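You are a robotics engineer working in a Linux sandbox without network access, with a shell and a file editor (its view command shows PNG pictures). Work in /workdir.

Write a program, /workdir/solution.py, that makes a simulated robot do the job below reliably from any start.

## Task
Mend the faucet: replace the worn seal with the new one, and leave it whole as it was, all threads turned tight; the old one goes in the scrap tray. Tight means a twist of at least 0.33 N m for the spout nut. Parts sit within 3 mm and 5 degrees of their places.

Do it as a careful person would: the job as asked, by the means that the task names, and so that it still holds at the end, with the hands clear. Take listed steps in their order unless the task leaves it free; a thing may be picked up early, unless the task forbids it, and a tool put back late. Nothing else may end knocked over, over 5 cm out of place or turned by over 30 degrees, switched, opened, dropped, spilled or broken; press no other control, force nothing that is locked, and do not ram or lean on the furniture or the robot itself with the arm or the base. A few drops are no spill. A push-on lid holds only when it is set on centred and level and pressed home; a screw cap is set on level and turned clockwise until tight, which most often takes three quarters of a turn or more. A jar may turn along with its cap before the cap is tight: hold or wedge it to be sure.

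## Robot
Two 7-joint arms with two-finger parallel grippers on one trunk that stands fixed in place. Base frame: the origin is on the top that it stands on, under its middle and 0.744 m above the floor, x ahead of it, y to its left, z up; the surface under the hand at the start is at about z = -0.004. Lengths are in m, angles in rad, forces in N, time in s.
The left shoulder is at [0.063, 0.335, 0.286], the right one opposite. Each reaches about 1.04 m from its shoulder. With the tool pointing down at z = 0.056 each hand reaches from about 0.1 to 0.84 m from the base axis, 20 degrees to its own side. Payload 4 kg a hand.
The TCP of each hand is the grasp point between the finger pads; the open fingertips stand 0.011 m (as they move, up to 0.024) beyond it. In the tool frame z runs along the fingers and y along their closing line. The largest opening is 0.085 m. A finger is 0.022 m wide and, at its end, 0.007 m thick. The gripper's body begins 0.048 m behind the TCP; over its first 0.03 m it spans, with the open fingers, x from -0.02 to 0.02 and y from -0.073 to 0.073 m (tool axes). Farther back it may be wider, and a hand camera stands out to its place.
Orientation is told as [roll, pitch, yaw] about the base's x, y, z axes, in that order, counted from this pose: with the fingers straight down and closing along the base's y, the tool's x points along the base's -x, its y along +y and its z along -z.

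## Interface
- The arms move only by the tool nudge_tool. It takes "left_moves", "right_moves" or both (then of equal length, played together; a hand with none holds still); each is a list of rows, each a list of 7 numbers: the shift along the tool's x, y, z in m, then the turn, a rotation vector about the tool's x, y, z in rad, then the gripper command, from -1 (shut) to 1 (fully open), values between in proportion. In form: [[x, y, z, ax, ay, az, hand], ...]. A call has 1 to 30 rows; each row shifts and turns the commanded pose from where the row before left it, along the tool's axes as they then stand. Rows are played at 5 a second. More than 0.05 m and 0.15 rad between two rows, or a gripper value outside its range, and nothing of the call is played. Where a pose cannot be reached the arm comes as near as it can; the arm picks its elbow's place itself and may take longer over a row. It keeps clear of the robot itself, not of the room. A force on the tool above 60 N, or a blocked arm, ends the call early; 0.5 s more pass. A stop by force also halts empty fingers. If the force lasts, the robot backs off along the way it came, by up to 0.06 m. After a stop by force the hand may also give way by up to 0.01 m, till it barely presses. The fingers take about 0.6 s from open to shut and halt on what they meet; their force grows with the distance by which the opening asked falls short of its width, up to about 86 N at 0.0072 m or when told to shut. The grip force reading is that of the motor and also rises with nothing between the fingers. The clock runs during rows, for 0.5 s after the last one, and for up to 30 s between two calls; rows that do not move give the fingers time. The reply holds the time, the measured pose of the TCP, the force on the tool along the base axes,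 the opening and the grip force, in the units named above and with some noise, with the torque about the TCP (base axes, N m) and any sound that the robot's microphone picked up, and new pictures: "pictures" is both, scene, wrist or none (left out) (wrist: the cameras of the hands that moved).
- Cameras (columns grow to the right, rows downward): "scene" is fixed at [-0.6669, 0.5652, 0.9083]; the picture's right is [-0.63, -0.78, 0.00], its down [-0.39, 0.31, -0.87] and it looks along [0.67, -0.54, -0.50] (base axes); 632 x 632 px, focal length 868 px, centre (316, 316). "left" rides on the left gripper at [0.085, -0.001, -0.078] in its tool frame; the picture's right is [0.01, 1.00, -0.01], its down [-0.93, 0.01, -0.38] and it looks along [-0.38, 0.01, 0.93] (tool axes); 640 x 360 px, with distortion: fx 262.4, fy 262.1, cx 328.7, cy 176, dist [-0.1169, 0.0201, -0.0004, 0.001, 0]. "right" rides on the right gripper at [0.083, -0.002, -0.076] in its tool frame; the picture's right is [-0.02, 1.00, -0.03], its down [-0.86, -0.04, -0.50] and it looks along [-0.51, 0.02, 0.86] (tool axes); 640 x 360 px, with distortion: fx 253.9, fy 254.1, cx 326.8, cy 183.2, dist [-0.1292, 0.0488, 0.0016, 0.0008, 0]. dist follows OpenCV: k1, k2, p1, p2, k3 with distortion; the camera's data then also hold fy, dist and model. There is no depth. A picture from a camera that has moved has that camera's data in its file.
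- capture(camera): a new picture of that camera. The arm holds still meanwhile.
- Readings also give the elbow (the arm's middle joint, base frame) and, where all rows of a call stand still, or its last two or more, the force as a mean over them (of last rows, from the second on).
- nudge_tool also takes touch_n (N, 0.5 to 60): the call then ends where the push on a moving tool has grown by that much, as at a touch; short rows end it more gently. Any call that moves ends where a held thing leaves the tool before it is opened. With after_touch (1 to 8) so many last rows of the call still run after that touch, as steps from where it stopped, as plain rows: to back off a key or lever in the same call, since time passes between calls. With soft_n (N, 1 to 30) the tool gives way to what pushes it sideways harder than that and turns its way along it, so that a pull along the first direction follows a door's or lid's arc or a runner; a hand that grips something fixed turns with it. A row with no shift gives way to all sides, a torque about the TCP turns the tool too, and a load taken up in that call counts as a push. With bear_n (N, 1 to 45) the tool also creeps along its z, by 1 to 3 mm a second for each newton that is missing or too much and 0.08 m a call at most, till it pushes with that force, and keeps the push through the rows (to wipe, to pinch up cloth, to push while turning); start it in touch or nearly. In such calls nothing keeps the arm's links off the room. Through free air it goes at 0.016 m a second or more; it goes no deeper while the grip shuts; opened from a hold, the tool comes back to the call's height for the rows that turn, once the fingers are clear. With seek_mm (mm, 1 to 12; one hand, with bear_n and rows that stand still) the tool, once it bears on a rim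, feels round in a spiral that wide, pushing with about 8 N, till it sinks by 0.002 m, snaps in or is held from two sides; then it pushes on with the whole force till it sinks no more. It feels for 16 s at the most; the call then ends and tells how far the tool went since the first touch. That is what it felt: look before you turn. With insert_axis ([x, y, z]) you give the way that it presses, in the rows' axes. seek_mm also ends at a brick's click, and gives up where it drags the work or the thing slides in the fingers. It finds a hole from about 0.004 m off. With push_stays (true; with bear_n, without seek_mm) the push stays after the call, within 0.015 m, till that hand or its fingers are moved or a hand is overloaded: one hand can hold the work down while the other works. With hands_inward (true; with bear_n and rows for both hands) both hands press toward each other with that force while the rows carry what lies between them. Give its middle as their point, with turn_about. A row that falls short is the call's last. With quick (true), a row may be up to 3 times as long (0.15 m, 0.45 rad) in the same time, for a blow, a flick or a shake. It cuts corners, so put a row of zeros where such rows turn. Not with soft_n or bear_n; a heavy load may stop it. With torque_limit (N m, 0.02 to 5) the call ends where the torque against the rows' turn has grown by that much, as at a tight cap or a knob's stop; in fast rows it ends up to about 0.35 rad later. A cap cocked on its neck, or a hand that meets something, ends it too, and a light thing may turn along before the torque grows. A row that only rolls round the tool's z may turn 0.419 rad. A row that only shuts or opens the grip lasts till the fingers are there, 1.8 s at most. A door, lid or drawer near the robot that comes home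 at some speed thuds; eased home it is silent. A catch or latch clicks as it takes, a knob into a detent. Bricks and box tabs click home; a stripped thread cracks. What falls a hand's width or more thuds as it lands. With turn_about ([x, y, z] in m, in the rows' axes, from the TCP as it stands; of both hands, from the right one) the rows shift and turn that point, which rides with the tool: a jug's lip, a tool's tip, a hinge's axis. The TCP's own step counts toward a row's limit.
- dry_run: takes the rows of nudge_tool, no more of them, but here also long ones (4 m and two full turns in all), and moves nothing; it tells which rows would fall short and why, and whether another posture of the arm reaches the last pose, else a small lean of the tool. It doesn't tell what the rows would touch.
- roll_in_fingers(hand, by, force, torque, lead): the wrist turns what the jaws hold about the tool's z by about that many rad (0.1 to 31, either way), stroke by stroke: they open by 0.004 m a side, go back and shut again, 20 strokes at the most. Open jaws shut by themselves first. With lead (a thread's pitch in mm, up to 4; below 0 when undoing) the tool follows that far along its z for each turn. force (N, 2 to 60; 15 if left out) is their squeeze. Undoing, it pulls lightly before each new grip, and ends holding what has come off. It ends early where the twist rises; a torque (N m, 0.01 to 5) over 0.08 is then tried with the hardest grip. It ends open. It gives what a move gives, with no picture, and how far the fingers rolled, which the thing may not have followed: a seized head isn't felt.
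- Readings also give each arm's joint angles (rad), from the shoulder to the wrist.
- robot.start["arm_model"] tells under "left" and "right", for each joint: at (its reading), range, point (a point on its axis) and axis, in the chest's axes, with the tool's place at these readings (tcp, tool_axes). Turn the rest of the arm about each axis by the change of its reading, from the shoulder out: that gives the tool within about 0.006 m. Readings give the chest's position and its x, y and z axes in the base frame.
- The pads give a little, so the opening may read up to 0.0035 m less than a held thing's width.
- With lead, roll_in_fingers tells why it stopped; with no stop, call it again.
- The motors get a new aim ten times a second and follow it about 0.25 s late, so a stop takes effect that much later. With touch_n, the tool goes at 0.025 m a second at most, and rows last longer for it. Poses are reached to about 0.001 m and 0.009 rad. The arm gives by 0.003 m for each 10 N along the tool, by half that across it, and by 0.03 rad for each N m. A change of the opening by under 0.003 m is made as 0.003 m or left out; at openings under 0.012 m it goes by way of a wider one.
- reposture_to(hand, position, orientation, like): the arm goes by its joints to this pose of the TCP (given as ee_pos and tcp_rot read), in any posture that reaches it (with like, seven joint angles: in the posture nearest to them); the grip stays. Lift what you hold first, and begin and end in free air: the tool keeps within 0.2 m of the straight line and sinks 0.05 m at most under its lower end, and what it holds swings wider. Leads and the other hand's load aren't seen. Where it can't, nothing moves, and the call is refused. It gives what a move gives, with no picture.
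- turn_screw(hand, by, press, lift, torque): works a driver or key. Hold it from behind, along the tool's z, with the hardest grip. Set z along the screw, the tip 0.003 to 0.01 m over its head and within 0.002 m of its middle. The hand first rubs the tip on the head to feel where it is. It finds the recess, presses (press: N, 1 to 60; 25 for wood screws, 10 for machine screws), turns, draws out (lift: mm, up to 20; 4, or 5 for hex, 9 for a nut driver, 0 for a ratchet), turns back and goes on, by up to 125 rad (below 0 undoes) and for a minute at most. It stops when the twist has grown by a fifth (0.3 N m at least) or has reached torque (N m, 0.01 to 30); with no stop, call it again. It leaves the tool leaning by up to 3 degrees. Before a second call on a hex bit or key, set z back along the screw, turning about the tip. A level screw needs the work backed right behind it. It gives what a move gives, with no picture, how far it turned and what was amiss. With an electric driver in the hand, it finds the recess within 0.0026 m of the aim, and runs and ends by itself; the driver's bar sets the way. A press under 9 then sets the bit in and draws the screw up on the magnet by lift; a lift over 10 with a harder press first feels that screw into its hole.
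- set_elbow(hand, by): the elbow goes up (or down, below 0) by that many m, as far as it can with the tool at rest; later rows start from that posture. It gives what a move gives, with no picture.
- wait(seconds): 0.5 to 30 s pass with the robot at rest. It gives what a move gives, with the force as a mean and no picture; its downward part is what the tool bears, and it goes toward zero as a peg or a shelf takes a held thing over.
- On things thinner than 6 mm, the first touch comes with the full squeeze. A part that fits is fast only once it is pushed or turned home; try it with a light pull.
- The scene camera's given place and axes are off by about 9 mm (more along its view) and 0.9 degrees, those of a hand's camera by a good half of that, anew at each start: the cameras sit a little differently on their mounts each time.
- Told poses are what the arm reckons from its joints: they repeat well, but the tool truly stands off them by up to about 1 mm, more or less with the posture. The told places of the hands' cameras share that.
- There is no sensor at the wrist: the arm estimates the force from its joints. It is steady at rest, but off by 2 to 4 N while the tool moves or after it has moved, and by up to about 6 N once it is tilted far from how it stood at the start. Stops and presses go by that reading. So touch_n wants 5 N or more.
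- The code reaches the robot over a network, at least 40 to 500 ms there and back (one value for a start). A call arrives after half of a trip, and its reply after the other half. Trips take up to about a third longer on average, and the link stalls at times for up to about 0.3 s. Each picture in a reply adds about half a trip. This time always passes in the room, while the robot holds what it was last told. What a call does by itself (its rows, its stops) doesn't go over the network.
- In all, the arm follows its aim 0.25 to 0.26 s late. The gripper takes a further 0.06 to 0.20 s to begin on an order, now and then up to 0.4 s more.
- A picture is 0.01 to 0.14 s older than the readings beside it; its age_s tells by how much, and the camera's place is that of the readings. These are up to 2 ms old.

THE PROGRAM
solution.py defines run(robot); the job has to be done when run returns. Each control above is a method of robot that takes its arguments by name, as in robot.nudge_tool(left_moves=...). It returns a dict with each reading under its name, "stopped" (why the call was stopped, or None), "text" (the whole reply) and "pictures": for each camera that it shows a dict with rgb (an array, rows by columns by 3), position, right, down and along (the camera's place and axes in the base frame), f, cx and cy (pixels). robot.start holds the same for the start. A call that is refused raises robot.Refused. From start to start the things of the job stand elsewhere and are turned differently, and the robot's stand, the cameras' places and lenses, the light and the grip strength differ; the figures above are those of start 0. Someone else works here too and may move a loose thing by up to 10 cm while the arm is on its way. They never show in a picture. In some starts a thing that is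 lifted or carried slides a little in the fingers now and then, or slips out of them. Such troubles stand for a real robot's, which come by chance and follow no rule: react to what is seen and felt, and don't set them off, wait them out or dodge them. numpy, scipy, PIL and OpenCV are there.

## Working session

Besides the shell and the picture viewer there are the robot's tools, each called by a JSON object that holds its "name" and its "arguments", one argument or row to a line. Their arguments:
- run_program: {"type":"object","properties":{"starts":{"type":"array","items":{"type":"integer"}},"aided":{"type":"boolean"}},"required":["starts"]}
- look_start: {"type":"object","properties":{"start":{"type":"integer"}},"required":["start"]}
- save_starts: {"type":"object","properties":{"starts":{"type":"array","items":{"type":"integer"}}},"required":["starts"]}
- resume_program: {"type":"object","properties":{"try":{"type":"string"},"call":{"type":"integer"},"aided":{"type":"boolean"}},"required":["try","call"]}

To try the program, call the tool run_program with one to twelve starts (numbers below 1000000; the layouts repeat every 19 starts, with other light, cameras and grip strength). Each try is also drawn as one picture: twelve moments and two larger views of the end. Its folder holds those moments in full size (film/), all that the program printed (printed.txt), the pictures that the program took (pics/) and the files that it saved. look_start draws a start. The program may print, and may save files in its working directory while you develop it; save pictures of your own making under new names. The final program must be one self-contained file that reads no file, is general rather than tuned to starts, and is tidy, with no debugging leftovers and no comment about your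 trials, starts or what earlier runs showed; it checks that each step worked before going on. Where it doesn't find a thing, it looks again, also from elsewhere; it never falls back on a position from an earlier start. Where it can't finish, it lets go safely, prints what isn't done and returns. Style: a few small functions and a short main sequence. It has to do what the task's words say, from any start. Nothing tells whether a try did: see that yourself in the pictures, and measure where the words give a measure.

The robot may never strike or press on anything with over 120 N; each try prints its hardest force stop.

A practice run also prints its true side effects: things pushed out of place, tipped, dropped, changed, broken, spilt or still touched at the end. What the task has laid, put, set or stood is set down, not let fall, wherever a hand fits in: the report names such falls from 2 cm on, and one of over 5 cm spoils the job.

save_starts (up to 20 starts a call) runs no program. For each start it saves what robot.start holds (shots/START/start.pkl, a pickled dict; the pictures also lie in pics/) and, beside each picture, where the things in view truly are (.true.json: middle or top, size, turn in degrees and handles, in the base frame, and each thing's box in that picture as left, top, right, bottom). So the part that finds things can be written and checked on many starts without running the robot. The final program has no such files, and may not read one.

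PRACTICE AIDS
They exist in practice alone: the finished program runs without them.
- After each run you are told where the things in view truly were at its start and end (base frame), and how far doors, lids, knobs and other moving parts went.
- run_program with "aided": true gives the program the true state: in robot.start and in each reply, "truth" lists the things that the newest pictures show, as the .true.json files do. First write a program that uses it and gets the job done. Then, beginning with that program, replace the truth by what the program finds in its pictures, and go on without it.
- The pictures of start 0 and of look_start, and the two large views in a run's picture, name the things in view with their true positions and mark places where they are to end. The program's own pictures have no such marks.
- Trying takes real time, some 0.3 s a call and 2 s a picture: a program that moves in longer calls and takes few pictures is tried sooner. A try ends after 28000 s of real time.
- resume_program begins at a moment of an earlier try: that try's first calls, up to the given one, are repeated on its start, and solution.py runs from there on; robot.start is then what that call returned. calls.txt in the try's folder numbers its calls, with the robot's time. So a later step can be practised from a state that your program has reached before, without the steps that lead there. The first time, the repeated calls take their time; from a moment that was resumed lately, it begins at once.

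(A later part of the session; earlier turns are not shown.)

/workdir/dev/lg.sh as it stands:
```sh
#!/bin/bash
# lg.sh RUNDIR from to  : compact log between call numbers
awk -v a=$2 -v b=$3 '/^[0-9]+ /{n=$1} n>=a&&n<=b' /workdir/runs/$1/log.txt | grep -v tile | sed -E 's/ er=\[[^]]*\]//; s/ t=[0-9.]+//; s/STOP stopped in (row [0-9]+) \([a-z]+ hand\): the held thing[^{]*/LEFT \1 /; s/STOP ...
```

{"name": "run_program", "arguments": {
  "starts": [115,116,117,118,121,124,126,128],
  "aided": true
}}

```text
start 115: the program ran to its end; ended at 1355 s after 560 calls; force stops 0; side effects: none; picture: runs/031_start115/film.png
truly, at the start (base frame, m): new seal middle [0.441, 0.056, 0.001], turned -137.0 degrees; spout middle [0.374, 0.148, 0.102], turned 33.0 degrees; slip ring middle [0.316, 0.11, 0.124], turned -131.0 degrees; spout nut middle [0.315, 0.11, 0.136], turned -57.0 degrees; trim dome middle [0.315, 0.11, 0.151], turned -132.0 degrees; faucet lever middle [0.339, 0.088, 0.181], turned -132.0 degrees; worn seal middle [0.315, 0.11, 0.062], turned -132.0 degrees; scrap tray top [0.241, -0.111, 0.0], turned -146.0 degrees; leaflet middle [0.49, -0.11, 0.135], turned -131.0 degrees; scrap tray middle [0.241, -0.111, 0.009], turned -146.0 degrees
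truly, at the end (base frame, m): new seal middle [0.315, 0.11, 0.062], turned -165.0 degrees; spout middle [0.374, 0.147, 0.104], turned 32.0 degrees; slip ring middle [0.314, 0.11, 0.124], turned -146.0 degrees; spout nut middle [0.315, 0.11, 0.134], turned 175.0 degrees; trim dome middle [0.315, 0.11, 0.151], turned -133.0 degrees; faucet lever middle [0.58, 0.268, 0.006], turned 0.0 degrees; worn seal middle [0.243, -0.114, 0.005], turned 170.0 degrees; scrap tray top [0.241, -0.111, 0.0], turned -146.0 degrees
[431] astray faucet lever: the faucet lever is not between the fingers
[450] astray faucet lever: the faucet lever is not between the fingers
[469] astray faucet lever: the faucet lever is not between the fingers
[488] astray faucet lever: the faucet lever is not between the fingers
[507] astray faucet lever: the faucet lever is not between the fingers
[526] astray faucet lever: the faucet lever is not between the fingers
[545] astray faucet lever: the faucet lever is not between the fingers
The faucet is not mended: the faucet lever has gone astray. Parts that are off it: faucet lever, worn seal.
t=1355.1 lever 348/-48d dome 0 nut 2 ring 2 spout 2/-1d seal 0

start 116: the program ran to its end; ended at 649 s after 263 calls; force stops 0; side effects: none; picture: runs/031_start116/film.png
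truly, at the start (base frame, m): new seal middle [0.514, -0.367, 0.0], turned 151.0 degrees; spout middle [0.325, 0.054, 0.107], turned 70.0 degrees; slip ring middle [0.3, -0.014, 0.127], turned -95.0 degrees; spout nut middle [0.3, -0.014, 0.139], turned -95.0 degrees; trim dome middle [0.3, -0.014, 0.156], turned -95.0 degrees; faucet lever middle [0.333, -0.017, 0.187], turned -95.0 degrees; worn seal middle [0.3, -0.014, 0.064], turned -95.0 degrees; leaflet middle [0.52, -0.089, 0.13], turned -93.0 degrees
truly, at the end (base frame, m): new seal middle [0.3, -0.014, 0.064], turned 75.0 degrees; spout middle [0.397, 0.217, 0.014], turned 124.0 degrees; slip ring middle [0.3, -0.014, 0.073], turned -98.0 degrees; spout nut middle [0.317, 0.302, 0.002], turned 180.0 degrees; trim dome middle [0.428, 0.239, 0.004], turned 105.0 degrees; faucet lever middle [0.106, 0.143, 0.006], turned -100.0 degrees; worn seal middle [0.126, -0.194, 0.005], turned 150.0 degrees
[255] astray spout nut: the spout nut is not between the fingers
The faucet is not mended: right hand out of reach, approached as far as the arm can. Parts that are off it: faucet lever, trim dome, spout nut, worn seal.
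t=648.8 lever 331/-5d dome 322 nut 345 ring 54 spout 201/54d seal 0

start 117: the program ran to its end; ended at 1202 s after 547 calls; force stops 0; side effects: none; picture: runs/031_start117/film.png
truly, at the start (base frame, m): new seal middle [0.174, -0.251, -0.002], turned 78.0 degrees; spout middle [0.379, 0.225, 0.103], turned 61.0 degrees; slip ring middle [0.344, 0.163, 0.123], turned -104.0 degrees; spout nut middle [0.344, 0.163, 0.134], turned -104.0 degrees; trim dome middle [0.344, 0.163, 0.151], turned -104.0 degrees; faucet lever middle [0.376, 0.155, 0.182], turned -104.0 degrees; worn seal middle [0.344, 0.163, 0.06], turned -104.0 degrees; scrap tray top [0.32, -0.035, -0.003], turned -11.0 degrees; leaflet middle [0.555, 0.008, 0.13], turned -96.0 degrees
truly, at the end (base frame, m): new seal middle [0.344, 0.163, 0.06], turned -114.0 degrees; spout middle [0.436, 0.257, 0.019], turned 117.0 degrees; slip ring middle [0.344, 0.163, 0.069], turned -105.0 degrees; spout nut middle [0.344, 0.163, 0.134], turned -3.0 degrees; trim dome middle [0.344, 0.163, 0.151], turned -104.0 degrees; faucet lever middle [0.556, 0.398, 0.003], turned 40.0 degrees; worn seal middle [0.32, -0.034, 0.002], turned 136.0 degrees; scrap tray top [0.32, -0.035, -0.003], turned -11.0 degrees; chickpea jar middle [0.502, -0.396, 0.069], turned -146.0 degrees
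[418] astray faucet lever: the faucet lever is not between the fingers
[437] astray faucet lever: the faucet lever is not between the fingers
[456] astray faucet lever: the faucet lever is not between the fingers
[475] astray faucet lever: the faucet lever is not between the fingers
[494] astray faucet lever: the faucet lever is not between the fingers
[513] astray faucet lever: the faucet lever is not between the fingers
[532] astray faucet lever: the faucet lever is not between the fingers
The faucet is not mended: the faucet lever has gone astray. Parts that are off it: faucet lever, worn seal.
t=1202.2 lever 351/-36d dome 0 nut 0 ring 54 spout 106/56d seal 0

start 118: the program ran to its end; ended at 1006 s after 445 calls; force stops 0; side effects: none; picture: runs/031_start118/film.png
truly, at the start (base frame, m): new seal middle [0.005, -0.085, -0.003], turned 62.0 degrees; spout middle [0.294, -0.101, 0.097], turned 66.0 degrees; slip ring middle [0.266, -0.163, 0.117], turned -99.0 degrees; spout nut middle [0.266, -0.163, 0.128], turned -99.0 degrees; trim dome middle [0.266, -0.163, 0.144], turned -99.0 degrees; faucet lever middle [0.297, -0.168, 0.174], turned -99.0 degrees; worn seal middle [0.266, -0.163, 0.057], turned -99.0 degrees; scrap tray top [0.264, -0.306, -0.004], turned 88.0 degrees; book winter cooking middle [0.403, -0.643, 0.092], turned -59.0 degrees; leaflet middle [0.521, -0.244, 0.118], turned -105.0 degrees; tall mug middle [0.155, -0.584, 0.062], turned 96.0 degrees; jar of oregano middle [0.579, 0.088, 0.04], turned 76.0 degrees; scrap tray middle [0.264, -0.306, 0.004], turned 88.0 degrees
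truly, at the end (base frame, m): new seal middle [0.266, -0.164, 0.057], turned -140.0 degrees; spout middle [0.295, -0.101, 0.097], turned 65.0 degrees; slip ring middle [0.265, -0.164, 0.117], turned -100.0 degrees; spout nut middle [0.266, -0.163, 0.128], turned 64.0 degrees; trim dome middle [0.266, -0.163, 0.144], turned -99.0 degrees; faucet lever middle [0.297, -0.168, 0.174], turned -99.0 degrees; worn seal middle [0.264, -0.306, 0.0], turned 130.0 degrees; scrap tray top [0.264, -0.306, -0.004], turned 88.0 degrees; book winter cooking middle [0.403, -0.643, 0.092], turned -59.0 degrees
t=1006.2 lever 0/0d dome 0 nut 0 ring 1 spout 1/-1d seal 1

start 121: the program ran to its end; ended at 928 s after 344 calls; force stops 0; side effects: none; picture: runs/031_start121/film.png
truly, at the start (base frame, m): new seal middle [0.093, 0.008, 0.003], turned -12.0 degrees; spout middle [0.387, 0.062, 0.109], turned 60.0 degrees; slip ring middle [0.352, -0.001, 0.132], turned -105.0 degrees; spout nut middle [0.351, -0.001, 0.144], turned 15.0 degrees; trim dome middle [0.351, -0.001, 0.16], turned -105.0 degrees; faucet lever middle [0.383, -0.01, 0.191], turned -105.0 degrees; worn seal middle [0.351, -0.001, 0.067], turned -105.0 degrees; scrap tray top [0.184, -0.038, 0.003], turned 85.0 degrees; leaflet middle [0.552, -0.168, 0.137], turned -114.0 degrees
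truly, at the end (base frame, m): new seal middle [0.272, -0.23, 0.003], turned -2.0 degrees; spout middle [0.228, -0.204, 0.028], turned -9.0 degrees; slip ring middle [0.381, -0.5, 0.003], turned 57.0 degrees; spout nut middle [0.54, 0.15, 0.005], turned -70.0 degrees; trim dome middle [0.19, 0.17, 0.007], turned -84.0 degrees; faucet lever middle [0.275, 0.341, 0.009], turned -140.0 degrees; worn seal middle [0.181, -0.036, 0.007], turned 139.0 degrees; scrap tray top [0.184, -0.038, 0.003], turned 85.0 degrees; white diamond tile middle [0.328, 0.526, 0.004], turned -61.0 degrees; white diamond tile middle [0.415, 0.452, 0.004], turned -101.0 degrees
[209] astray new seal: the new seal is not between the fingers
[228] astray new seal: the new seal is not between the fingers
[247] astray new seal: the new seal is not between the fingers
[266] astray new seal: the new seal is not between the fingers
[285] astray new seal: the new seal is not between the fingers
[304] astray new seal: the new seal is not between the fingers
[323] astray new seal: the new seal is not between the fingers
The faucet is not mended: the new seal has gone astray. Parts that are off it: faucet lever, trim dome, new seal, spout nut, slip ring, worn seal, spout.
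t=928.2 lever 410/-35d dome 280 nut 279 ring 516 spout 320/-69d seal 251

start 124: the program ran to its end; ended at 1209 s after 539 calls; force stops 1, the hardest at 62 N; side effects: none; picture: runs/031_start124/film.png
truly, at the start (base frame, m): new seal middle [0.227, -0.056, 0.003], turned 86.0 degrees; spout middle [0.594, -0.11, 0.106], turned -25.0 degrees; slip ring middle [0.53, -0.081, 0.126], turned 170.0 degrees; spout nut middle [0.53, -0.081, 0.137], turned 170.0 degrees; trim dome middle [0.53, -0.081, 0.154], turned 170.0 degrees; faucet lever middle [0.525, -0.112, 0.184], turned 170.0 degrees; worn seal middle [0.53, -0.081, 0.065], turned 170.0 degrees; scrap tray top [0.376, 0.137, 0.002], turned -23.0 degrees; scrap tray middle [0.376, 0.137, 0.01], turned -23.0 degrees; leaflet middle [0.47, -0.308, 0.131], turned 169.0 degrees
truly, at the end (base frame, m): new seal middle [0.531, -0.08, 0.065], turned 154.0 degrees; spout middle [0.595, -0.108, 0.106], turned -24.0 degrees; slip ring middle [0.53, -0.08, 0.126], turned 171.0 degrees; spout nut middle [0.53, -0.081, 0.137], turned 23.0 degrees; trim dome middle [0.53, -0.081, 0.154], turned 169.0 degrees; faucet lever middle [0.542, 0.123, 0.008], turned 51.0 degrees; worn seal middle [0.373, 0.142, 0.007], turned 18.0 degrees; scrap tray top [0.376, 0.137, 0.002], turned -23.0 degrees; leaflet middle [0.47, -0.308, 0.131], turned 169.0 degrees
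[410] astray faucet lever: the faucet lever is not between the fingers
[429] astray faucet lever: the faucet lever is not between the fingers
[448] astray faucet lever: the faucet lever is not between the fingers
[467] astray faucet lever: the faucet lever is not between the fingers
[486] astray faucet lever: the faucet lever is not between the fingers
[505] astray faucet lever: the faucet lever is not between the fingers
[524] astray faucet lever: the faucet lever is not between the fingers
The faucet is not mended: the faucet lever has gone astray. Parts that are off it: faucet lever, worn seal.
t=1208.8 lever 294/61d dome 0 nut 0 ring 1 spout 2/1d seal 1

start 126: the program ran to its end; ended at 942 s after 413 calls; force stops 0; side effects: none; picture: runs/031_start126/film.png
truly, at the start (base frame, m): new seal middle [0.232, -0.209, -0.003], turned -138.0 degrees; spout middle [0.282, 0.29, 0.098], turned 89.0 degrees; slip ring middle [0.28, 0.221, 0.118], turned -76.0 degrees; spout nut middle [0.28, 0.221, 0.128], turned -76.0 degrees; trim dome middle [0.28, 0.221, 0.145], turned -76.0 degrees; faucet lever middle [0.31, 0.228, 0.175], turned -76.0 degrees; worn seal middle [0.28, 0.221, 0.057], turned -76.0 degrees; scrap tray top [0.418, 0.056, -0.004], turned -85.0 degrees; tall mug middle [0.432, -0.27, 0.062], turned 131.0 degrees; leaflet middle [0.613, 0.068, 0.133], turned -74.0 degrees; scrap tray middle [0.418, 0.056, 0.005], turned -85.0 degrees
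truly, at the end (base frame, m): new seal middle [0.279, 0.222, 0.057], turned 113.0 degrees; spout middle [0.281, 0.29, 0.098], turned 89.0 degrees; slip ring middle [0.28, 0.221, 0.118], turned -75.0 degrees; spout nut middle [0.28, 0.221, 0.128], turned 157.0 degrees; trim dome middle [0.28, 0.221, 0.145], turned -75.0 degrees; faucet lever middle [0.311, 0.228, 0.175], turned -77.0 degrees; worn seal middle [0.417, 0.054, 0.001], turned 170.0 degrees; scrap tray top [0.418, 0.056, -0.004], turned -85.0 degrees; tall mug middle [0.432, -0.27, 0.062], turned 131.0 degrees
t=941.8 lever 1/-1d dome 0 nut 0 ring 0 spout 1/0d seal 1

start 128: the program ran to its end; ended at 943 s after 430 calls; force stops 0; side effects: none; picture: runs/031_start128/film.png
truly, at the start (base frame, m): new seal middle [0.34, -0.105, 0.002], turned 166.0 degrees; spout middle [0.311, 0.21, 0.111], turned 70.0 degrees; slip ring middle [0.285, 0.14, 0.132], turned -95.0 degrees; spout nut middle [0.285, 0.14, 0.144], turned -95.0 degrees; trim dome middle [0.285, 0.14, 0.162], turned -95.0 degrees; faucet lever middle [0.318, 0.137, 0.193], turned -95.0 degrees; worn seal middle [0.285, 0.14, 0.067], turned -95.0 degrees; scrap tray top [0.12, 0.103, 0.001], turned -17.0 degrees; leaflet middle [0.535, -0.113, 0.122], turned -91.0 degrees; tall mug middle [0.517, 0.387, 0.067], turned 172.0 degrees; cream cleanser middle [0.31, -0.358, 0.105], turned -160.0 degrees; white diamond tile middle [0.428, 0.548, 0.003], turned -82.0 degrees
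truly, at the end (base frame, m): new seal middle [0.284, 0.14, 0.067], turned -64.0 degrees; spout middle [0.309, 0.21, 0.111], turned 70.0 degrees; slip ring middle [0.284, 0.139, 0.132], turned -90.0 degrees; spout nut middle [0.285, 0.14, 0.144], turned 4.0 degrees; trim dome middle [0.285, 0.14, 0.162], turned -96.0 degrees; faucet lever middle [0.318, 0.137, 0.193], turned -96.0 degrees; worn seal middle [0.117, 0.108, 0.006], turned -76.0 degrees; scrap tray top [0.12, 0.103, 0.001], turned -17.0 degrees; cream cleanser middle [0.31, -0.358, 0.105], turned -160.0 degrees; tall mug middle [0.517, 0.387, 0.067], turned 172.0 degrees
t=942.5 lever 0/-1d dome 0 nut 0 ring 1 spout 2/0d seal 1
```

```bash
cd /workdir && for r in 116 117; do echo == $r; dev/lg.sh 031_start$r 150 260 420 | grep ":spout" | sed -E 's/ q=\[[^]]*\]//; s/ Tz=\S+//' | cut -c1-300; grep -h "\* spout \[" runs/031_start$r/log.txt | awk '{$1=$1};1' | uniq | tail -14 | cut -c9- | tr '\n' ';'; done
```

```text
== 116
155 make_way/travel:spout r p=[360.2 -480.7 449.6] a=[90 10 0] e=[0.2 -0.7 -0.4] F=[-1 -1 1] g=63.6/63.6 ff=0.1
156 pull_off/over_faucet/travel:spout l p=[321.5 50.1 339.2] a=[71 -0 -0] e=[-1 -0.5 0.1] F=[-3 -1 0] g=20.0/20 ff=0
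157 pull_off/over_faucet/travel:spout l p=[321.9 50.5 277.2] a=[71 -0 -0] e=[-0.6 -0.1 -0.0] F=[-2 1 2] g=20.0/20 ff=0
158 pull_off/straddle/jaws:spout l p=[321.9 50.4 277.4] a=[71 -0 -0] e=[-0.4 -0.2 0.2] F=[-2 2 2] g=69.2/68.7 ff=0
159 pull_off/straddle/line:spout l p=[322.1 51 148.8] a=[71 -0 -0] e=[-0.4 0.4 -0.0] F=[-2 -1 2] g=69.2/68.7 ff=0.1
160 pull_off/straddle/sink:spout l p=[322.4 50.7 118.7] a=[71 -0 -0] e=[-0 -0.1 -0.1] F=[-2 -0 1] g=69.2/68.7 ff=0
161 pull_off/grip/jaws:spout l p=[322.5 50.7 118.6] a=[70 -0 -0] e=[0.1 -0.1 -0.2] F=[-1 -1 1] g=18.4/0 ff=40.4 * spout [324 55 105] yaw 70 tilt 2 in l [-4.5 0.1 13.6]
162 pull_off/lift_off/line:spout l p=[321.9 50.8 142.7] a=[70 -0 -0] e=[-0.5 0.1 -0.1] F=[-1 0 -3] g=18.4/0 ff=40.1 * spout [324 55 129] yaw 70 tilt 2 in l [-4.6 -0.5 13.7]
163 pull_off/lift_off/line:spout l p=[322.2 50.9 248.3] a=[70 -0 -0] e=[-0.2 0.1 0.6] F=[0 -1 -2] g=18.4/0 ff=39.6 * spout [324 55 235] yaw 71 tilt 2 in l [-4.4 -0.2 13.3]
164 pull_off/lift_off/line:spout l p=[322.2 50.9 247.8] a=[70 -0 -0] e=[-0.2 0.1 0.1] F=[0 -1 -2] g=18.4/0 ff=40 * spout [324 55 234] yaw 70 tilt 2 in l [-4.4 -0.2 13.8]
165 pull_off/lift_off/grip/jaws:spout l p=[322.2 50.9 247.8] a=[70 -0 -0] e=[-0.2 0.1 0.1] F=[0 -1 -2] g=18.4/0 ff=39.8
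166 hold_aside/travel:spout l p=[360 426.4 449.6] a=[-90 0 0] e=[-0 0.3 -0.4] F=[-4 -3 -1] g=18.4/0 ff=39.2 * spout [360 424 432] yaw -90 tilt 3 in l [-2.4 -0 17.6]
167 hold_aside/travel:spout l p=[360.2 480.2 449.9] a=[-90 10 -0] e=[0.2 0.2 -0.1] F=[-3 -1 -2] g=18.4/0 ff=39.9 * spout [360 480 432] yaw -90 tilt 13 in l [-3.2 -0.2 17.6]
214 make_way/travel:spout r p=[359 -480.4 450.1] a=[90 10 0] e=[-1 -0.4 0.1] F=[1 -1 2] g=44.8/44.1 ff=0
215 make_way/travel:spout r p=[359.1 -479.9 450.1] a=[90 10 0] e=[-0.9 0.1 0.1] F=[1 -0 2] g=44.8/44.1 ff=0
216 put_on/lower_onto/over_faucet/travel:spout l p=[321.5 49.6 340.5] a=[70 0 -0] e=[-1 -1 1.5] F=[-3 -2 -1] g=18.4/0 ff=39.9 * spout [322 49 322] yaw 71 tilt 6 in l [0.3 -0.6 18.5]
217 put_on/lower_onto/over_faucet/travel:spout l p=[321.4 50.1 279.6] a=[70 0 -0] e=[-1 -0.6 2.4] F=[-2 -1 -2] g=18.4/0 ff=39.9 * spout [321 49 260] yaw 71 tilt 6 in l [1.1 0 19.6]
218 put_on/lower_onto/line:spout l p=[321.6 50.1 244.1] a=[70 0 -0] e=[-0.9 -0.5 1.3] F=[-1 0 -2] g=18.4/0 ff=40.3 * spout [322 49 225] yaw 71 tilt 6 in l [0.8 -0.7 19.1]
219 put_on/lower_onto/sink:spout l p=[321.6 49.8 211.7] a=[71 1 -0] e=[-0.6 -0.6 56.7] F=[-2 -2 -3] g=18.4/0 ff=40 TOUCH * spout [322 49 193] yaw 70 tilt 9 in l [0.4 -0.6 18.7]
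220 put_on/lower_onto:spout l p=[323.8 54 160.6] a=[71 9 -0] e=[1.6 3.6 -51.1] F=[-2 1 5] g=18.4/0 ff=39.9 {'the left tool went since the first touch': [0.0015, 0.0052, -0.0479]} * spout [323 50 147] yaw 70 tilt 51 in l [1.9 -0.5 14.1]
221 put_on/lower_onto/sink:spout l p=[324.1 55.8 129.9] a=[70 9 0] e=[0.3 1.8 16.1] F=[-1 1 0] g=18.4/0 ff=40 TOUCH * spout [323 52 119] yaw 70 tilt 65 in l [2.2 -0.3 11.4]
222 put_on/lower_onto:spout l p=[324.4 58.2 101.6] a=[72 16 0] e=[0.6 4.2 -28.3] F=[-0 2 -1] g=18.4/0 ff=40.1 STOP stopped in row 3 (left hand): it sank and bears again, or is held from two sides; the commanded pose is now the measured one {'the left tool went since the first touch': [-0.0002, 0.002
223 put_on/lower_onto/sink:spout l p=[323.5 58.2 113.9] a=[72 16 0] e=[-0.9 -0 0.0] F=[-1 1 -1] g=18.4/0 ff=40.3 * spout [322 53 104] yaw 72 tilt 72 in l [2.6 -0.2 11.0]
224 put_on/let_go/jaws:spout l p=[323.5 58.3 113.8] a=[72 16 0] e=[-0.9 0.1 -0.1] F=[-0 0 2] g=31.2/30.7 ff=0.2 * spout [326 55 90] yaw 79 tilt 70 in l [-4.2 -3.5 23.5]
225 put_on/let_go/line:spout l p=[324 58.6 158.4] a=[72 16 0] e=[-0.4 0.4 -0.4] F=[-2 2 -0] g=31.2/30.7 ff=0.7 * spout [325 52 110] yaw 67 tilt 70 in l [-7.3 -3.2 48.2]
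226 rise_clear/line:spout l p=[324.3 58.5 240.6] a=[72 16 0] e=[0.1 0.2 0.6] F=[0 -1 1] g=31.2/30.7 ff=0.1 * spout [402 209 14] yaw 118 tilt 92 * spout nut [325 296 2] yaw 178 tilt 0 * leaflet [544 -92 130] yaw -99 tilt 0
[323 50 147] yaw 70.0 tilt 51 in l [1.9 -0.5 14.1];[323 52 119] yaw 70.0 tilt 65 in l [2.2 -0.3 11.4];[323 53 91] yaw 72.0 tilt 72 in l [2.3 -0.3 11.7];[322 53 104] yaw 72.0 tilt 72 in l [2.6 -0.2 11.0];[326 55 90] yaw 79.0 tilt 70 in l [-4.2 -3.5 23.5];[325 52 110] yaw 67.0 tilt 70 in l [-7.3 -3.2 48.2];[402 209 14] yaw 118.0 tilt 92;[410 216 14] yaw 122.0 tilt 90;[410 216 14] yaw 121.0 tilt 91;[404 218 14] yaw 125.0 tilt 90;[397 218 14] yaw 124.0 tilt 91;[396 217 14] yaw 124.0 tilt 91;[397 217 14] yaw 124.0 tilt 91;[397 217 14] yaw 124.0 tilt 90;== 117
161 make_way/travel:spout r p=[359.8 -480.1 450.3] a=[90 10 -0] e=[-0.2 -0.1 0.3] F=[2 -1 -2] g=63.4/62.7 ff=0.2
162 pull_off/over_faucet/travel:spout l p=[377.1 223.2 369.0] a=[61 -0 0] e=[0.1 0.6 -1.0] F=[1 -0 0] g=60.5/59.9 ff=0
163 pull_off/over_faucet/travel:spout l p=[376.7 223.7 270.1] a=[61 -0 0] e=[-0.3 1.1 -0.7] F=[0 0 1] g=60.5/59.9 ff=0.1
164 pull_off/straddle/jaws:spout l p=[376.7 223.7 270.1] a=[61 -0 0] e=[-0.2 0.8 -0.5] F=[0 0 1] g=68.5/68.4 ff=0.1
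165 pull_off/straddle/line:spout l p=[376.7 223.3 144.1] a=[61 -0 0] e=[-0.3 0.7 -0.8] F=[1 -0 0] g=68.5/68.4 ff=0
166 pull_off/straddle/sink:spout l p=[376.8 223.1 114.0] a=[61 -0 0] e=[-0.1 0.3 -0.8] F=[0 0 1] g=68.5/68.4 ff=0
167 pull_off/grip/jaws:spout l p=[376.9 223.3 114.0] a=[61 -0 0] e=[0 0.5 -0.8] F=[1 0 1] g=17.9/0 ff=64.4 * spout [378 226 101] yaw 62 tilt 2 in l [-2.9 0.3 13.0]
168 pull_off/lift_off/line:spout l p=[377 223.5 139.0] a=[61 -0 0] e=[0.1 0.7 0.2] F=[-1 -0 -2] g=17.9/0 ff=64.6 * spout [378 226 126] yaw 62 tilt 2 in l [-2.6 0.3 13.0]
169 pull_off/lift_off/line:spout l p=[376.6 222.8 241.5] a=[61 -0 0] e=[-0.3 -0 -0.2] F=[2 -1 -2] g=17.9/0 ff=64.6 * spout [378 225 229] yaw 62 tilt 2 in l [-2.6 -0.2 12.5]
170 pull_off/lift_off/line:spout l p=[376.6 222.8 241.1] a=[61 -0 0] e=[-0.3 0 -0.6] F=[1 -1 -3] g=17.9/0 ff=65.2 * spout [378 225 228] yaw 62 tilt 2 in l [-2.6 -0.2 13.1]
171 pull_off/lift_off/grip/jaws:spout l p=[376.6 222.8 241.2] a=[61 -0 0] e=[-0.2 0 -0.3] F=[1 -1 -2] g=17.9/0 ff=65.1
172 hold_aside/travel:spout l p=[362.2 419.4 446.6] a=[-98 0 -0] e=[-0.8 0.4 -0.3] F=[0 -0 -3] g=17.9/0 ff=64.4 * spout [362 419 429] yaw -98 tilt 2 in l [-0.5 -0.1 17.6]
173 hold_aside/travel:spout l p=[359.7 480.3 449.6] a=[-90 10 0] e=[-0.3 0.3 -0.4] F=[1 -1 -3] g=17.9/0 ff=64.6 * spout [360 483 433] yaw -90 tilt 12 in l [-0.2 0.3 16.8]
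229 make_way/travel:spout r p=[403.2 -222 419.5] a=[-162 0 -0] e=[0.5 -0.5 -0.7] F=[2 0 -2] g=43.5/43.4 ff=0
230 make_way/travel:spout r p=[361.3 -480.1 449.0] a=[90 10 0] e=[1.3 -0.1 -1.0] F=[3 0 -4] g=44.2/43.4 ff=0.1
231 put_on/lower_onto/over_faucet/travel:spout l p=[377.3 222.4 370.5] a=[61 0 0] e=[0.3 -0.2 0.5] F=[0 0 -2] g=17.9/0 ff=64.5 * spout [377 222 353] yaw 62 tilt 2 in l [0.4 0.1 17.5]
232 put_on/lower_onto/over_faucet/travel:spout l p=[377.4 222.5 271.7] a=[62 0 -0] e=[0.4 -0.1 0.9] F=[1 0 -2] g=17.9/0 ff=64.2 * spout [378 223 254] yaw 62 tilt 2 in l [-0.8 -0.3 17.7]
233 put_on/lower_onto/line:spout l p=[377.2 221.9 237.4] a=[62 0 -0] e=[0.3 -0.7 0.6] F=[1 0 -1] g=17.9/0 ff=64.8 * spout [377 222 220] yaw 62 tilt 2 in l [-0.1 0.3 17.4]
234 put_on/lower_onto/sink:spout l p=[378.1 222 193.9] a=[62 0 -0] e=[1.1 -0.4 45.6] F=[1 -0 -1] g=17.9/0 ff=64.5 TOUCH * spout [378 222 177] yaw 62 tilt 3 in l [-0 0.1 16.9]
235 put_on/lower_onto:spout l p=[382.4 228.2 182.5] a=[60 9 -1] e=[5.4 5.8 -11.4] F=[-1 -0 -2] g=17.9/0 ff=65 STOP stopped in row 3 (left hand): it sank and bears again, or is held from two sides; the commanded pose is now the measured one {'the left tool went since the first touch': [0.004, 0.0059,
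236 put_on/lower_onto/sink:spout l p=[383.6 228.6 181.5] a=[60 9 -1] e=[1.2 0.4 71.6] F=[-0 0 -2] g=17.9/0 ff=64.9 TOUCH * spout [382 226 165] yaw 60 tilt 16 in l [0.5 0.3 16.8]
237 put_on/lower_onto:spout l p=[385.6 231.6 130.8] a=[60 17 -2] e=[3.2 3.4 -50.7] F=[1 2 4] g=17.9/0 ff=64.5 {'the left tool went since the first touch': [0.0021, 0.0025, -0.0491]} * spout [384 227 120] yaw 59 tilt 57 in l [1.4 -0.6 11.8]
238 put_on/lower_onto/sink:spout l p=[384.6 229.6 122.3] a=[59 17 -2] e=[-1 -2 12.4] F=[0 -0 -2] g=17.9/0 ff=64.6 TOUCH * spout [382 226 113] yaw 58 tilt 65 in l [1.5 0.7 10.2]
239 put_on/let_go/jaws:spout l p=[385.7 230.2 122.7] a=[60 17 -1] e=[0.1 -1.4 0.4] F=[0 -1 1] g=30.7/30.4 ff=1.1 * spout [388 221 86] yaw 73 tilt 71 in l [-4.2 -5.8 37.2]
240 put_on/let_go/line:spout l p=[385.5 230.1 167.9] a=[60 17 -1] e=[-0.1 -1.5 0.6] F=[0 -0 -0] g=30.7/30.4 ff=0.9 * spout [393 212 85] yaw 78 tilt 74
241 rise_clear/line:spout l p=[384.9 230.2 240.3] a=[60 17 -1] e=[-0.6 -1 0.2] F=[-0 -1 0] g=30.7/30.4 ff=0.1 * spout [436 257 19] yaw 117 tilt 117 * leaflet [559 7 130] yaw -97 tilt 0
[360 483 433] yaw -90.0 tilt 12 in l [-0.2 0.3 16.8];[360 482 433] yaw -90.0 tilt 12 in l [-0.9 0.3 17.1];[360 483 433] yaw -90.0 tilt 12 in l [-0.0 0.4 17.2];[377 222 353] yaw 62.0 tilt 2 in l [0.4 0.1 17.5];[378 223 254] yaw 62.0 tilt 2 in l [-0.8 -0.3 17.7];[377 222 220] yaw 62.0 tilt 2 in l [-0.1 0.3 17.4];[378 222 177] yaw 62.0 tilt 3 in l [-0.0 0.1 16.9];[381 226 166] yaw 60.0 tilt 15 in l [0.1 0.3 16.7];[382 226 165] yaw 60.0 tilt 16 in l [0.5 0.3 16.8];[384 227 120] yaw 59.0 tilt 57 in l [1.4 -0.6 11.8];[382 226 113] yaw 58.0 tilt 65 in l [1.5 0.7 10.2];[388 221 86] yaw 73.0 tilt 71 in l [-4.2 -5.8 37.2];[393 212 85] yaw 78.0 tilt 74;[436 257 19] yaw 117.0 tilt 117;
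```

```bash
cd /workdir && for r in 115 116 117 118 121 124 126 128; do echo -n "$r: "; grep -h "sighted" runs/031_start$r/log.txt | sed -E 's/ +sighted \w+ (\w+) ([0-9]) \[[^]]*\] (\S+) err/\1\2/' | head -14 | tr '\n' ' '; echo; done; dev/lg.sh 031_start116 247 258 220
```

```text
115: seal1 [0.5 0.5] seal1 [1.0 -0.0] seal1 [0.5 0.5] ring1 [0.0 0.0] ring1 [0.0 0.0] nut1 [-0.5 -0.5] nut1 [-0.5 -0.0] dome1 [0.0 1.5] dome1 [0.0 1.5] lever1 [-0.2 0.1] lever1 [25.8 -17.6] lever4 [-0.7 -0.5] lever1 [-0.2 -0.0] lever1 [25.4 -17.9] 
116: seal1 [-1.5 -1.5] ring1 [0.5 -0.5] ring1 [1.0 -1.0] nut1 [-0.5 -1.5] 
117: seal1 [0.5 0.0] seal1 [0.5 -0.5] ring1 [-0.5 -2.0] ring1 [-0.5 -2.5] nut1 [0.5 0.0] nut1 [-0.5 -0.5] dome1 [0.0 -0.0] dome1 [0.0 -0.0] lever1 [-0.1 0.1] lever1 [35.9 0.0] lever4 [-0.4 1.3] lever1 [0.1 0.3] lever1 [-5.1 -35.0] lever4 [-0.4 1.3] 
118: seal1 [1.5 -1.0] seal1 [2.0 -1.0] seal1 [0.0 1.0] ring1 [0.5 -0.5] ring1 [1.0 -0.5] nut1 [-1.0 -0.5] nut1 [-1.0 -1.0] dome1 [-0.5 1.0] dome1 [-0.5 1.5] lever1 [0.1 1.1] lever1 [0.3 1.2] 
121: seal1 [0.5 -0.0] seal1 [0.5 -0.5] seal1 [0.0 1.0] seal1 [-2.5 -1.5] seal4 [-0.0 1.0] seal1 [-0.5 0.5] seal1 [-3.0 -1.5] seal4 [-0.0 1.0] seal1 [-0.5 0.5] seal1 [-3.0 -1.5] seal4 [-0.0 1.0] seal1 [-1.0 0.5] seal1 [-3.5 -2.0] seal4 [-0.0 1.0] 
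124: seal1 [-0.5 -0.0] seal1 [1.0 0.5] ring1 [-0.5 -0.5] ring1 [-0.5 0.0] nut1 [-0.5 -0.0] nut1 [-1.0 0.5] dome1 [0.5 -0.0] dome1 [0.0 0.5] lever1 [-0.5 -0.3] lever1 [34.2 6.2] lever4 [-0.0 -0.2] lever1 [-0.2 -0.4] lever1 [35.0 6.3] lever4 [-0.0 -0.2] 
126: seal1 [-0.5 0.5] seal1 [-0.5 -0.0] ring1 [0.0 -1.0] ring1 [0.5 -1.5] nut1 [-0.5 -0.5] nut1 [0.0 0.0] dome1 [-1.0 1.0] dome1 [-1.0 1.0] lever1 [-0.4 0.5] lever1 [-0.5 0.6] 
128: seal1 [-1.0 1.0] seal1 [0.5 -0.0] ring1 [1.0 0.0] ring1 [1.0 -0.5] nut1 [0.0 0.5] nut1 [0.0 0.5] dome1 [0.0 0.0] dome1 [0.0 0.0] lever1 [-0.6 0.7] lever1 [-0.3 0.4] 

247 pick_up/hover/descend/travel:nut r p=[330 290 79.1] a=[100 -0 0] e=[0 0 -0.6] F=[-1 -2 2] Tz=0.15 g=85.3/85 ff=0.1 q=[0.9 1.2 -0.9 0.7 -2.3 -1.4 0.3]
248 pick_up/sight/look:nut pic 30
 sighted spout nut 1 [324.5 295.5 -5.0] 0 err [-0.5 -1.5]
249 pick_up/travel:nut r p=[324.3 295.7 59.9] a=[100 -0 0] e=[-0.2 0.2 0.2] F=[-0 -2 2] Tz=0.00 g=85.3/85 ff=0.1 q=[0.9 1.3 -0.9 0.7 -2.3 -1.4 0.3]
250 pick_up/straddle/jaws:nut r p=[324.5 295.6 59.7] a=[100 -0 0] e=[0 0 -0.1] F=[-1 -2 2] Tz=-0.01 g=67.2/67.2 ff=0
251 pick_up/straddle/line:nut r p=[324.4 294.9 49.9] a=[100 -0 0] e=[-0.1 -0.6 0.2] F=[-2 -2 2] Tz=0.13 g=67.2/67.2 ff=0.1
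252 pick_up/straddle/sink:nut r p=[325.9 296.3 33.5] a=[100 -0 -1] e=[1.5 1 13.8] F=[-0 -3 5] Tz=0.09 g=67.2/67.2 ff=0.3 TOUCH * spout [410 216 14] yaw 121 tilt 91 * spout nut [323 298 2] yaw 178 tilt 0 in r [-2.1 2.9 31
253 pick_up/straddle/sink:nut r p=[327.4 298.4 32.0] a=[100 -0 -1] e=[3 3.1 12.3] F=[-1 -4 5] Tz=0.08 g=68.0/67.2 ff=0.5 TOUCH * spout [404 218 14] yaw 125 tilt 90 * spout nut [320 300 2] yaw 179 tilt 0 in r [-2.6 7.7 29
254 pick_up/straddle/sink:nut r p=[328.7 300 27.2] a=[100 -1 -1] e=[4.3 4.7 7.5] F=[-0 -3 14] Tz=0.13 g=69.6/67.2 ff=4.2 * spout [397 218 14] yaw 124 tilt 91 * spout nut [317 302 2] yaw 179 tilt 0 in r [-3.6 11.9 24.9]
255 pick_up/straddle/sink:nut r p=[327.2 298.5 28.2] a=[100 -0 -1] e=[2.8 3.2 1.0] F=[-1 -3 6] Tz=0.02 g=68.8/67.2 ff=1.2 * spout [396 217 14] yaw 124 tilt 91 * spout nut [317 302 2] yaw 180 tilt 0 in r [-5 10.1 26.0]
 ASTRAY spout nut the spout nut is not between the fingers
256 recover/recover/let_go/jaws:nut r p=[327.4 299.1 29.4] a=[100 -0 -1] e=[3 3.8 2.2] F=[-1 -3 6] Tz=0.05 g=67.2/65.2 ff=0.9 * spout [397 217 14] yaw 124 tilt 91
257 recover/recover/let_go/line:nut r p=[327 298.4 37.0] a=[100 -0 -1] e=[2.6 3.1 -0.2] F=[-1 -2 2] Tz=0.07 g=66.0/65.2 ff=0 * spout [397 217 14] yaw 124 tilt 90
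258 recover/recover/search/look_round/travel:nut r p=[244.5 147.8 366.9] a=[-99 1 1] e=[-4.4 -1.3 -3.1] F=[0 -0 3] Tz=0.11 g=66.0/65.2 ff=0.1 q=[0.7 0.8 -1.5 1 -2.2 -1.9 2.8]
```

```bash
cd /workdir && cat dev/events.py; python3 dev/events.py 024 025 026 027 031 | cut -c1-170 | head -60
```

```text
# events.py RUNPREFIX : in-hand slides, slips and things moved by others
exec(open('/workdir/dev/ds.py').read())
for f in sorted(sum((glob.glob(f'/workdir/runs/{p}*/calls.pkl') for p in sys.argv[1:]), [])):
    D = pickle.load(open(f, 'rb')); T = dict(D['T0']); held = {}; out = []
    for c in D['calls']:
        r = c['reply']
        P = {h: (np.array(r[h + '_ee_pos']), attitude(*np.array(r[h + '_tcp_rot'])[::-1])) for h in ('left', 'right')}
        if 'seek_mm' in c['kw']: out.append(f"{c['n']} seek")
        if r['stopped'] and 'left the tool' in r['stopped']: out.append(f"{c['n']} LEFT {c['tag'][-22:]}")
        for t in r.get('truth') or []:
            if 'centre' not in t or 'tile' in t['name']: continue
            n = t['name']; x = np.array(t['centre']); o = T.get(n, t); T[n] = t
            h = min(P, key=lambda h: np.linalg.norm(P[h][0] - x)); rel = P[h][1].T @ (x - P[h][0])
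            yaw = (t['yaw'] - angles(P[h][1])[0] / DEG + 90) % 180 - 90
            if np.linalg.norm(rel) < 0.045 and r[h + '_finger_force'] > 1 and not any(k in c['tag'] for k in ('tighten', 'turn_nut', 'new_grip', 'comes')):
                if n in held and (np.linalg.norm(rel - held[n][0]) > 0.0024) and np.linalg.norm(x - o['centre']) > 0.001:
                    out.append(f"{c['n']} slid {n.split()[-1]} {np.round((rel - held[n][0]) * 1e3).astype(int)} yaw{yaw - held[n][1]:.0f} tilt{t['tilt']} {c['tag'].split('/')[-1].split(':')[0]}")
                held[n] = rel, yaw
            else:
                if n not in held and np.linalg.norm(x - o['centre']) > 0.0045: out.append(f"{c['n']} MOVED {n} {np.round((x - o['centre']) * 1e3).astype(int)} yaw{t['yaw'] - o['yaw']:.0f} {c['tag'][-28:]} dist {np.linalg.norm(rel):.2f}")
                held.pop(n, None)
    print(f.split('/')[-2], ' | '.join(out))
024_start102 156 LEFT l_off/cradle/jaws:seal | 190 MOVED new seal [  0   1 -17] yaw0 slip_on/line dist 0.02
024_start105 
024_start95 363 slid lever [2 2 1] yaw-0 tilt2 travel
024_start96 61 MOVED trim dome [ 20  28 -58] yaw314 de/set_down/let_go/line:dome dist 0.82 | 121 MOVED spout nut [-5  0 -4] yaw-3 ide/set_down/let_go/line:nut dist 0.80 |
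025_start115 
025_start116 39 slid lever [-1  0 11] yaw0 tilt1 line | 58 LEFT lay_aside/travel:dome
025_start117 118 MOVED spout nut [0 0 5] yaw0 unscrew/comes_along dist 0.02 | 122 slid nut [ 1 -1  6] yaw-0 tilt1 travel | 136 slid ring [-1 -1 -4] yaw-1 tilt1 travel | 1
025_start118 189 LEFT off/lift_off/line:seal
025_start119 180 MOVED new seal [ -1   0 -17] yaw0 slip_on/line dist 0.02 | 398 slid lever [-1  2  2] yaw-176 tilt2 travel
025_start120 42 slid lever [2 0 1] yaw-0 tilt0 travel
025_start121 180 MOVED worn seal [ 0  1 59] yaw0 scrap/let_go/line:seal dist 0.02 | 180 MOVED scrap tray [ 1  0 60] yaw0 scrap/let_go/line:seal dist 0.02 | 182 MOVED worn
025_start126 
025_start128 151 slid spout [ 2 -1  3] yaw-0 tilt3 travel | 162 LEFT off/lift_off/line:seal
025_start129 
025_start130 126 MOVED spout nut [0 0 5] yaw0 unscrew/comes_along dist 0.02 | 171 MOVED worn seal [ 0  0 23] yaw0 pull_off/lift_off/line:seal dist 0.02 | 172 MOVED worn s
025_start132 
026_start0 
026_start120 
026_start121 41 LEFT lay_aside/travel:lever
026_start130 
027_start115 
027_start118 75 MOVED leaflet [166 761   0] yaw6 ay_aside/descend/travel:seal dist 0.31 | 81 MOVED leaflet [-166 -761    0] yaw-6 _off/over_faucet/travel:dome dist 0.35 |
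027_start126 58 slid lever [0 3 0] yaw4 tilt29 travel
027_start129 149 MOVED spout nut [1 1 5] yaw0 unscrew/comes_along:nut dist 0.02 | 151 LEFT crew/lift_off/line:nut | 200 slid spout [2 0 3] yaw-0 tilt8 travel | 214 MOVED 
031_start115 152 MOVED spout nut [-1 -1  5] yaw0 unscrew/comes_along:nut dist 0.02 | 201 MOVED worn seal [ 1 -1 24] yaw0 pull_off/lift_off/line:worn dist 0.02 | 202 MOVED
031_start116 63 slid lever [0 1 5] yaw0 tilt0 line | 133 MOVED spout nut [1 0 5] yaw0 unscrew/comes_along:nut dist 0.02 | 166 slid spout [2 0 4] yaw1 tilt3 travel | 180 M
031_start117 138 MOVED spout nut [0 0 5] yaw-1 unscrew/comes_along:nut dist 0.02 | 172 slid spout [2 0 4] yaw-1 tilt2 travel | 218 slid seal [1 1 3] yaw9 tilt38 travel | 
031_start118 99 MOVED leaflet [166 761   0] yaw6 ay_aside/descend/travel:seal dist 0.38 | 106 MOVED leaflet [-166 -761    0] yaw-6 screw/over_faucet/travel:nut dist 0.29 
031_start121 140 MOVED spout nut [ 0 -1  5] yaw0 unscrew/comes_along:nut dist 0.02 | 160 slid ring [ 0  1 -6] yaw-0 tilt1 travel | 177 slid spout [3 0 3] yaw-0 tilt15 tra
031_start124 151 MOVED spout nut [0 0 5] yaw0 unscrew/comes_along:nut dist 0.02
031_start126 80 slid dome [0 3 0] yaw-0 tilt0 travel | 141 MOVED spout nut [-1  0  5] yaw0 unscrew/comes_along:nut dist 0.02 | 174 slid spout [-2  1 -1] yaw-0 tilt11 trav
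031_start128 186 MOVED worn seal [ -1  -1 118] yaw0 pull_off/lift_off/line:worn dist 0.02
```

```bash
cd /workdir && sed -i "s/if n not in held and np.linalg.norm(x - o\['centre'\]) > 0.0045:/if n not in held and np.linalg.norm(x - o['centre']) > 0.0045 and n != 'leaflet' and np.linalg.norm(rel) > 0.03:/" dev/events.py && python3 dev/events.py 025_start117 027_start129 031 | tr '|' '\n' | grep -v MOVED | tr '\n' '|' | sed 's/|0/\n0/g' | cut -c1-700; dev/lg.sh 031_start121 175 178 400 | sed -E 's/ q=\[[^]]*\]//; s/ Tz=\S+//'; dev/lg.sh 027_start129 199 202 400| sed -E 's/ q=\[[^]]*\]//; s/ Tz=\S+//';  dev/lg.sh 027_start129 250 280 400| grep "put_on.*:spout" | sed -E 's/ q=\[[^]]*\]//; s/ Tz=\S+//'
```

```text
025_start117 122 slid nut [ 1 -1  6] yaw-0 tilt1 travel | 136 slid ring [-1 -1 -4] yaw-1 tilt1 travel | 154 slid spout [2 0 4] yaw-0 tilt3 travel | 167 LEFT off/lift_off/line:seal
027_start129 151 LEFT crew/lift_off/line:nut | 200 slid spout [2 0 3] yaw-0 tilt8 travel | 252 seek
031_start115 
031_start116 63 slid lever [0 1 5] yaw0 tilt0 line | 166 slid spout [2 0 4] yaw1 tilt3 travel | 204 slid seal [3 0 1] yaw5 tilt8 travel | 216 slid spout [ 3 -1  2] yaw1 tilt6 travel | 220 seek | 220 slid spout [ 2  0 -5] yaw0 tilt51 lower_onto | 221 slid spout [ 0  0 -3] yaw0 tilt65 sink | 222 seek 
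031_start117 172 slid spout [2 0 4] yaw-1 tilt2 travel | 218 slid seal [1 1 3] yaw9 tilt38 travel | 235 seek | 237 seek | 237 slid spout [ 1 -1 -5] yaw-1 tilt57 lower_onto | 239 slid spout [-6 -7 27] yaw15 tilt71 jaws | 254 slid ring [ 2 -1 -4] yaw-1 tilt0 travel | 271 slid nut [-1  0  4] yaw0 tilt0 travel
031_start118 251 seek
031_start121 160 slid ring [ 0  1 -6] yaw-0 tilt1 travel | 177 slid spout [3 0 3] yaw-0 tilt15 travel | 337 slid spout [3 0 1] yaw0 tilt7 travel
031_start124 
031_start126 80 slid dome [0 3 0] yaw-0 tilt0 travel | 174 slid spout [-2  1 -1] yaw-0 tilt11 travel | 258 slid nut [ 1 -2  7] yaw3 tilt0 travel | 262 seek | 368 slid dome [ 2 -1 -6] yaw1 tilt0 travel
031_start128 |

175 pull_off/lift_off/grip/jaws:spout l p=[384.7 58.4 251.9] a=[61 -0 -0] e=[0.4 0.1 0.3] F=[-1 1 -2] g=18.3/0 ff=56.5
176 hold_aside/travel:spout l p=[359.6 426.3 449.2] a=[-90 0 0] e=[-0.4 0.2 -0.8] F=[0 0 -1] g=18.3/0 ff=56.6 * spout [360 422 435] yaw -90 tilt 2 in l [-4.3 0.3 14.2]
177 hold_aside/travel:spout l p=[360 480.1 449.5] a=[-90 10 -0] e=[-0 0.1 -0.5] F=[0 0 0] g=18.3/0 ff=57.3 * spout [360 482 432] yaw -90 tilt 15 in l [-1.1 0 17.6]
 roomiest [351 5 85] [-90 -39 0] margin 0.026 ease 0.45
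178 pull_off/over_faucet/travel:worn r p=[349.3 58.9 292.2] a=[-90 -26 -0] e=[0.4 -1.1 -0.1] F=[0 1 -0] g=63.9/63.8 ff=0.1 * spout [360 482 431] yaw -90 tilt 15 in l [-1.4 0.3 18.0]


199 pull_off/lift_off/grip/jaws:spout l p=[323.3 -81.1 253.4] a=[74 -0 0] e=[-0.7 0 0.1] F=[-0 0 -4] g=18.9/0 ff=59.5
200 hold_aside/travel:spout l p=[361.1 453.2 450.4] a=[-90 5 0] e=[1.1 -0 0.4] F=[0 -1 -2] g=18.9/0 ff=59.9 * spout [361 450 434] yaw -92 tilt 8 in l [-4.6 -0.1 16.1]
201 hold_aside/travel:spout l p=[362 479.6 450.1] a=[-91 10 0] e=[2 -0.4 0.1] F=[-1 1 -2] g=18.9/0 ff=59.6 * spout [361 478 433] yaw -92 tilt 12 in l [-4.5 -1 16.6]
 roomiest [305 -140 83] [-80 -39 0] margin 0.029 ease 0.56
202 pull_off/over_faucet/travel:worn r p=[289 -50.6 313.6] a=[-80 -19 -0] e=[-0.4 -0.4 0.6] F=[-0 0 -0] g=64.8/64.9 ff=0

250 put_on/lower_onto/line:spout l p=[323 -81.5 248.8] a=[74 0 -0] e=[-1.7 -0.4 0.5] F=[-1 1 -1] g=18.9/0 ff=59.6 * spout [325 -77 232] yaw 73 tilt 4 in l [-5 -0.7 16.8]
251 put_on/lower_onto/sink:spout l p=[323.8 -80.7 202.5] a=[74 0 -0] e=[-0.4 0.5 42.2] F=[0 1 -0] g=18.9/0 ff=59.6 TOUCH * spout [325 -76 186] yaw 73 tilt 4 in l [-4.9 0.1 16.5]
252 put_on/lower_onto:spout l p=[324.5 -80.3 125.3] a=[76 -1 2] e=[0.3 0.9 -77.2] F=[-0 1 -2] g=18.9/0 ff=59.8 STOP stopped in row 3 (left hand): it sank and bears again, or is held from two sides; the commanded pose is now the measured one {'the left tool went since the first touch': [0.001, 0.0001, -0.0772]} * spout [325 -75 109] yaw 75 tilt 1 in l [-5.1 0.1 16.4]
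253 put_on/lower_onto/sink:spout l p=[324.9 -80.3 125.3] a=[76 -1 2] e=[0.4 -0 9.2] F=[-0 1 -1] g=18.9/0 ff=60.2 TOUCH * spout [326 -75 109] yaw 75 tilt 1 in l [-5.2 -0.5 16.4]
254 put_on/let_go/jaws:spout l p=[325 -80.3 125.3] a=[76 -1 2] e=[0.5 -0 0.0] F=[-0 1 1] g=31.6/31.2 ff=0 * spout [327 -75 109] yaw 74 tilt 2 in l [-5.4 -1.3 16.3]
255 put_on/let_go/line:spout l p=[324.3 -80.2 170.6] a=[76 -1 2] e=[-0.2 0.1 0.3] F=[-1 1 1] g=31.6/31.2 ff=0.1
```

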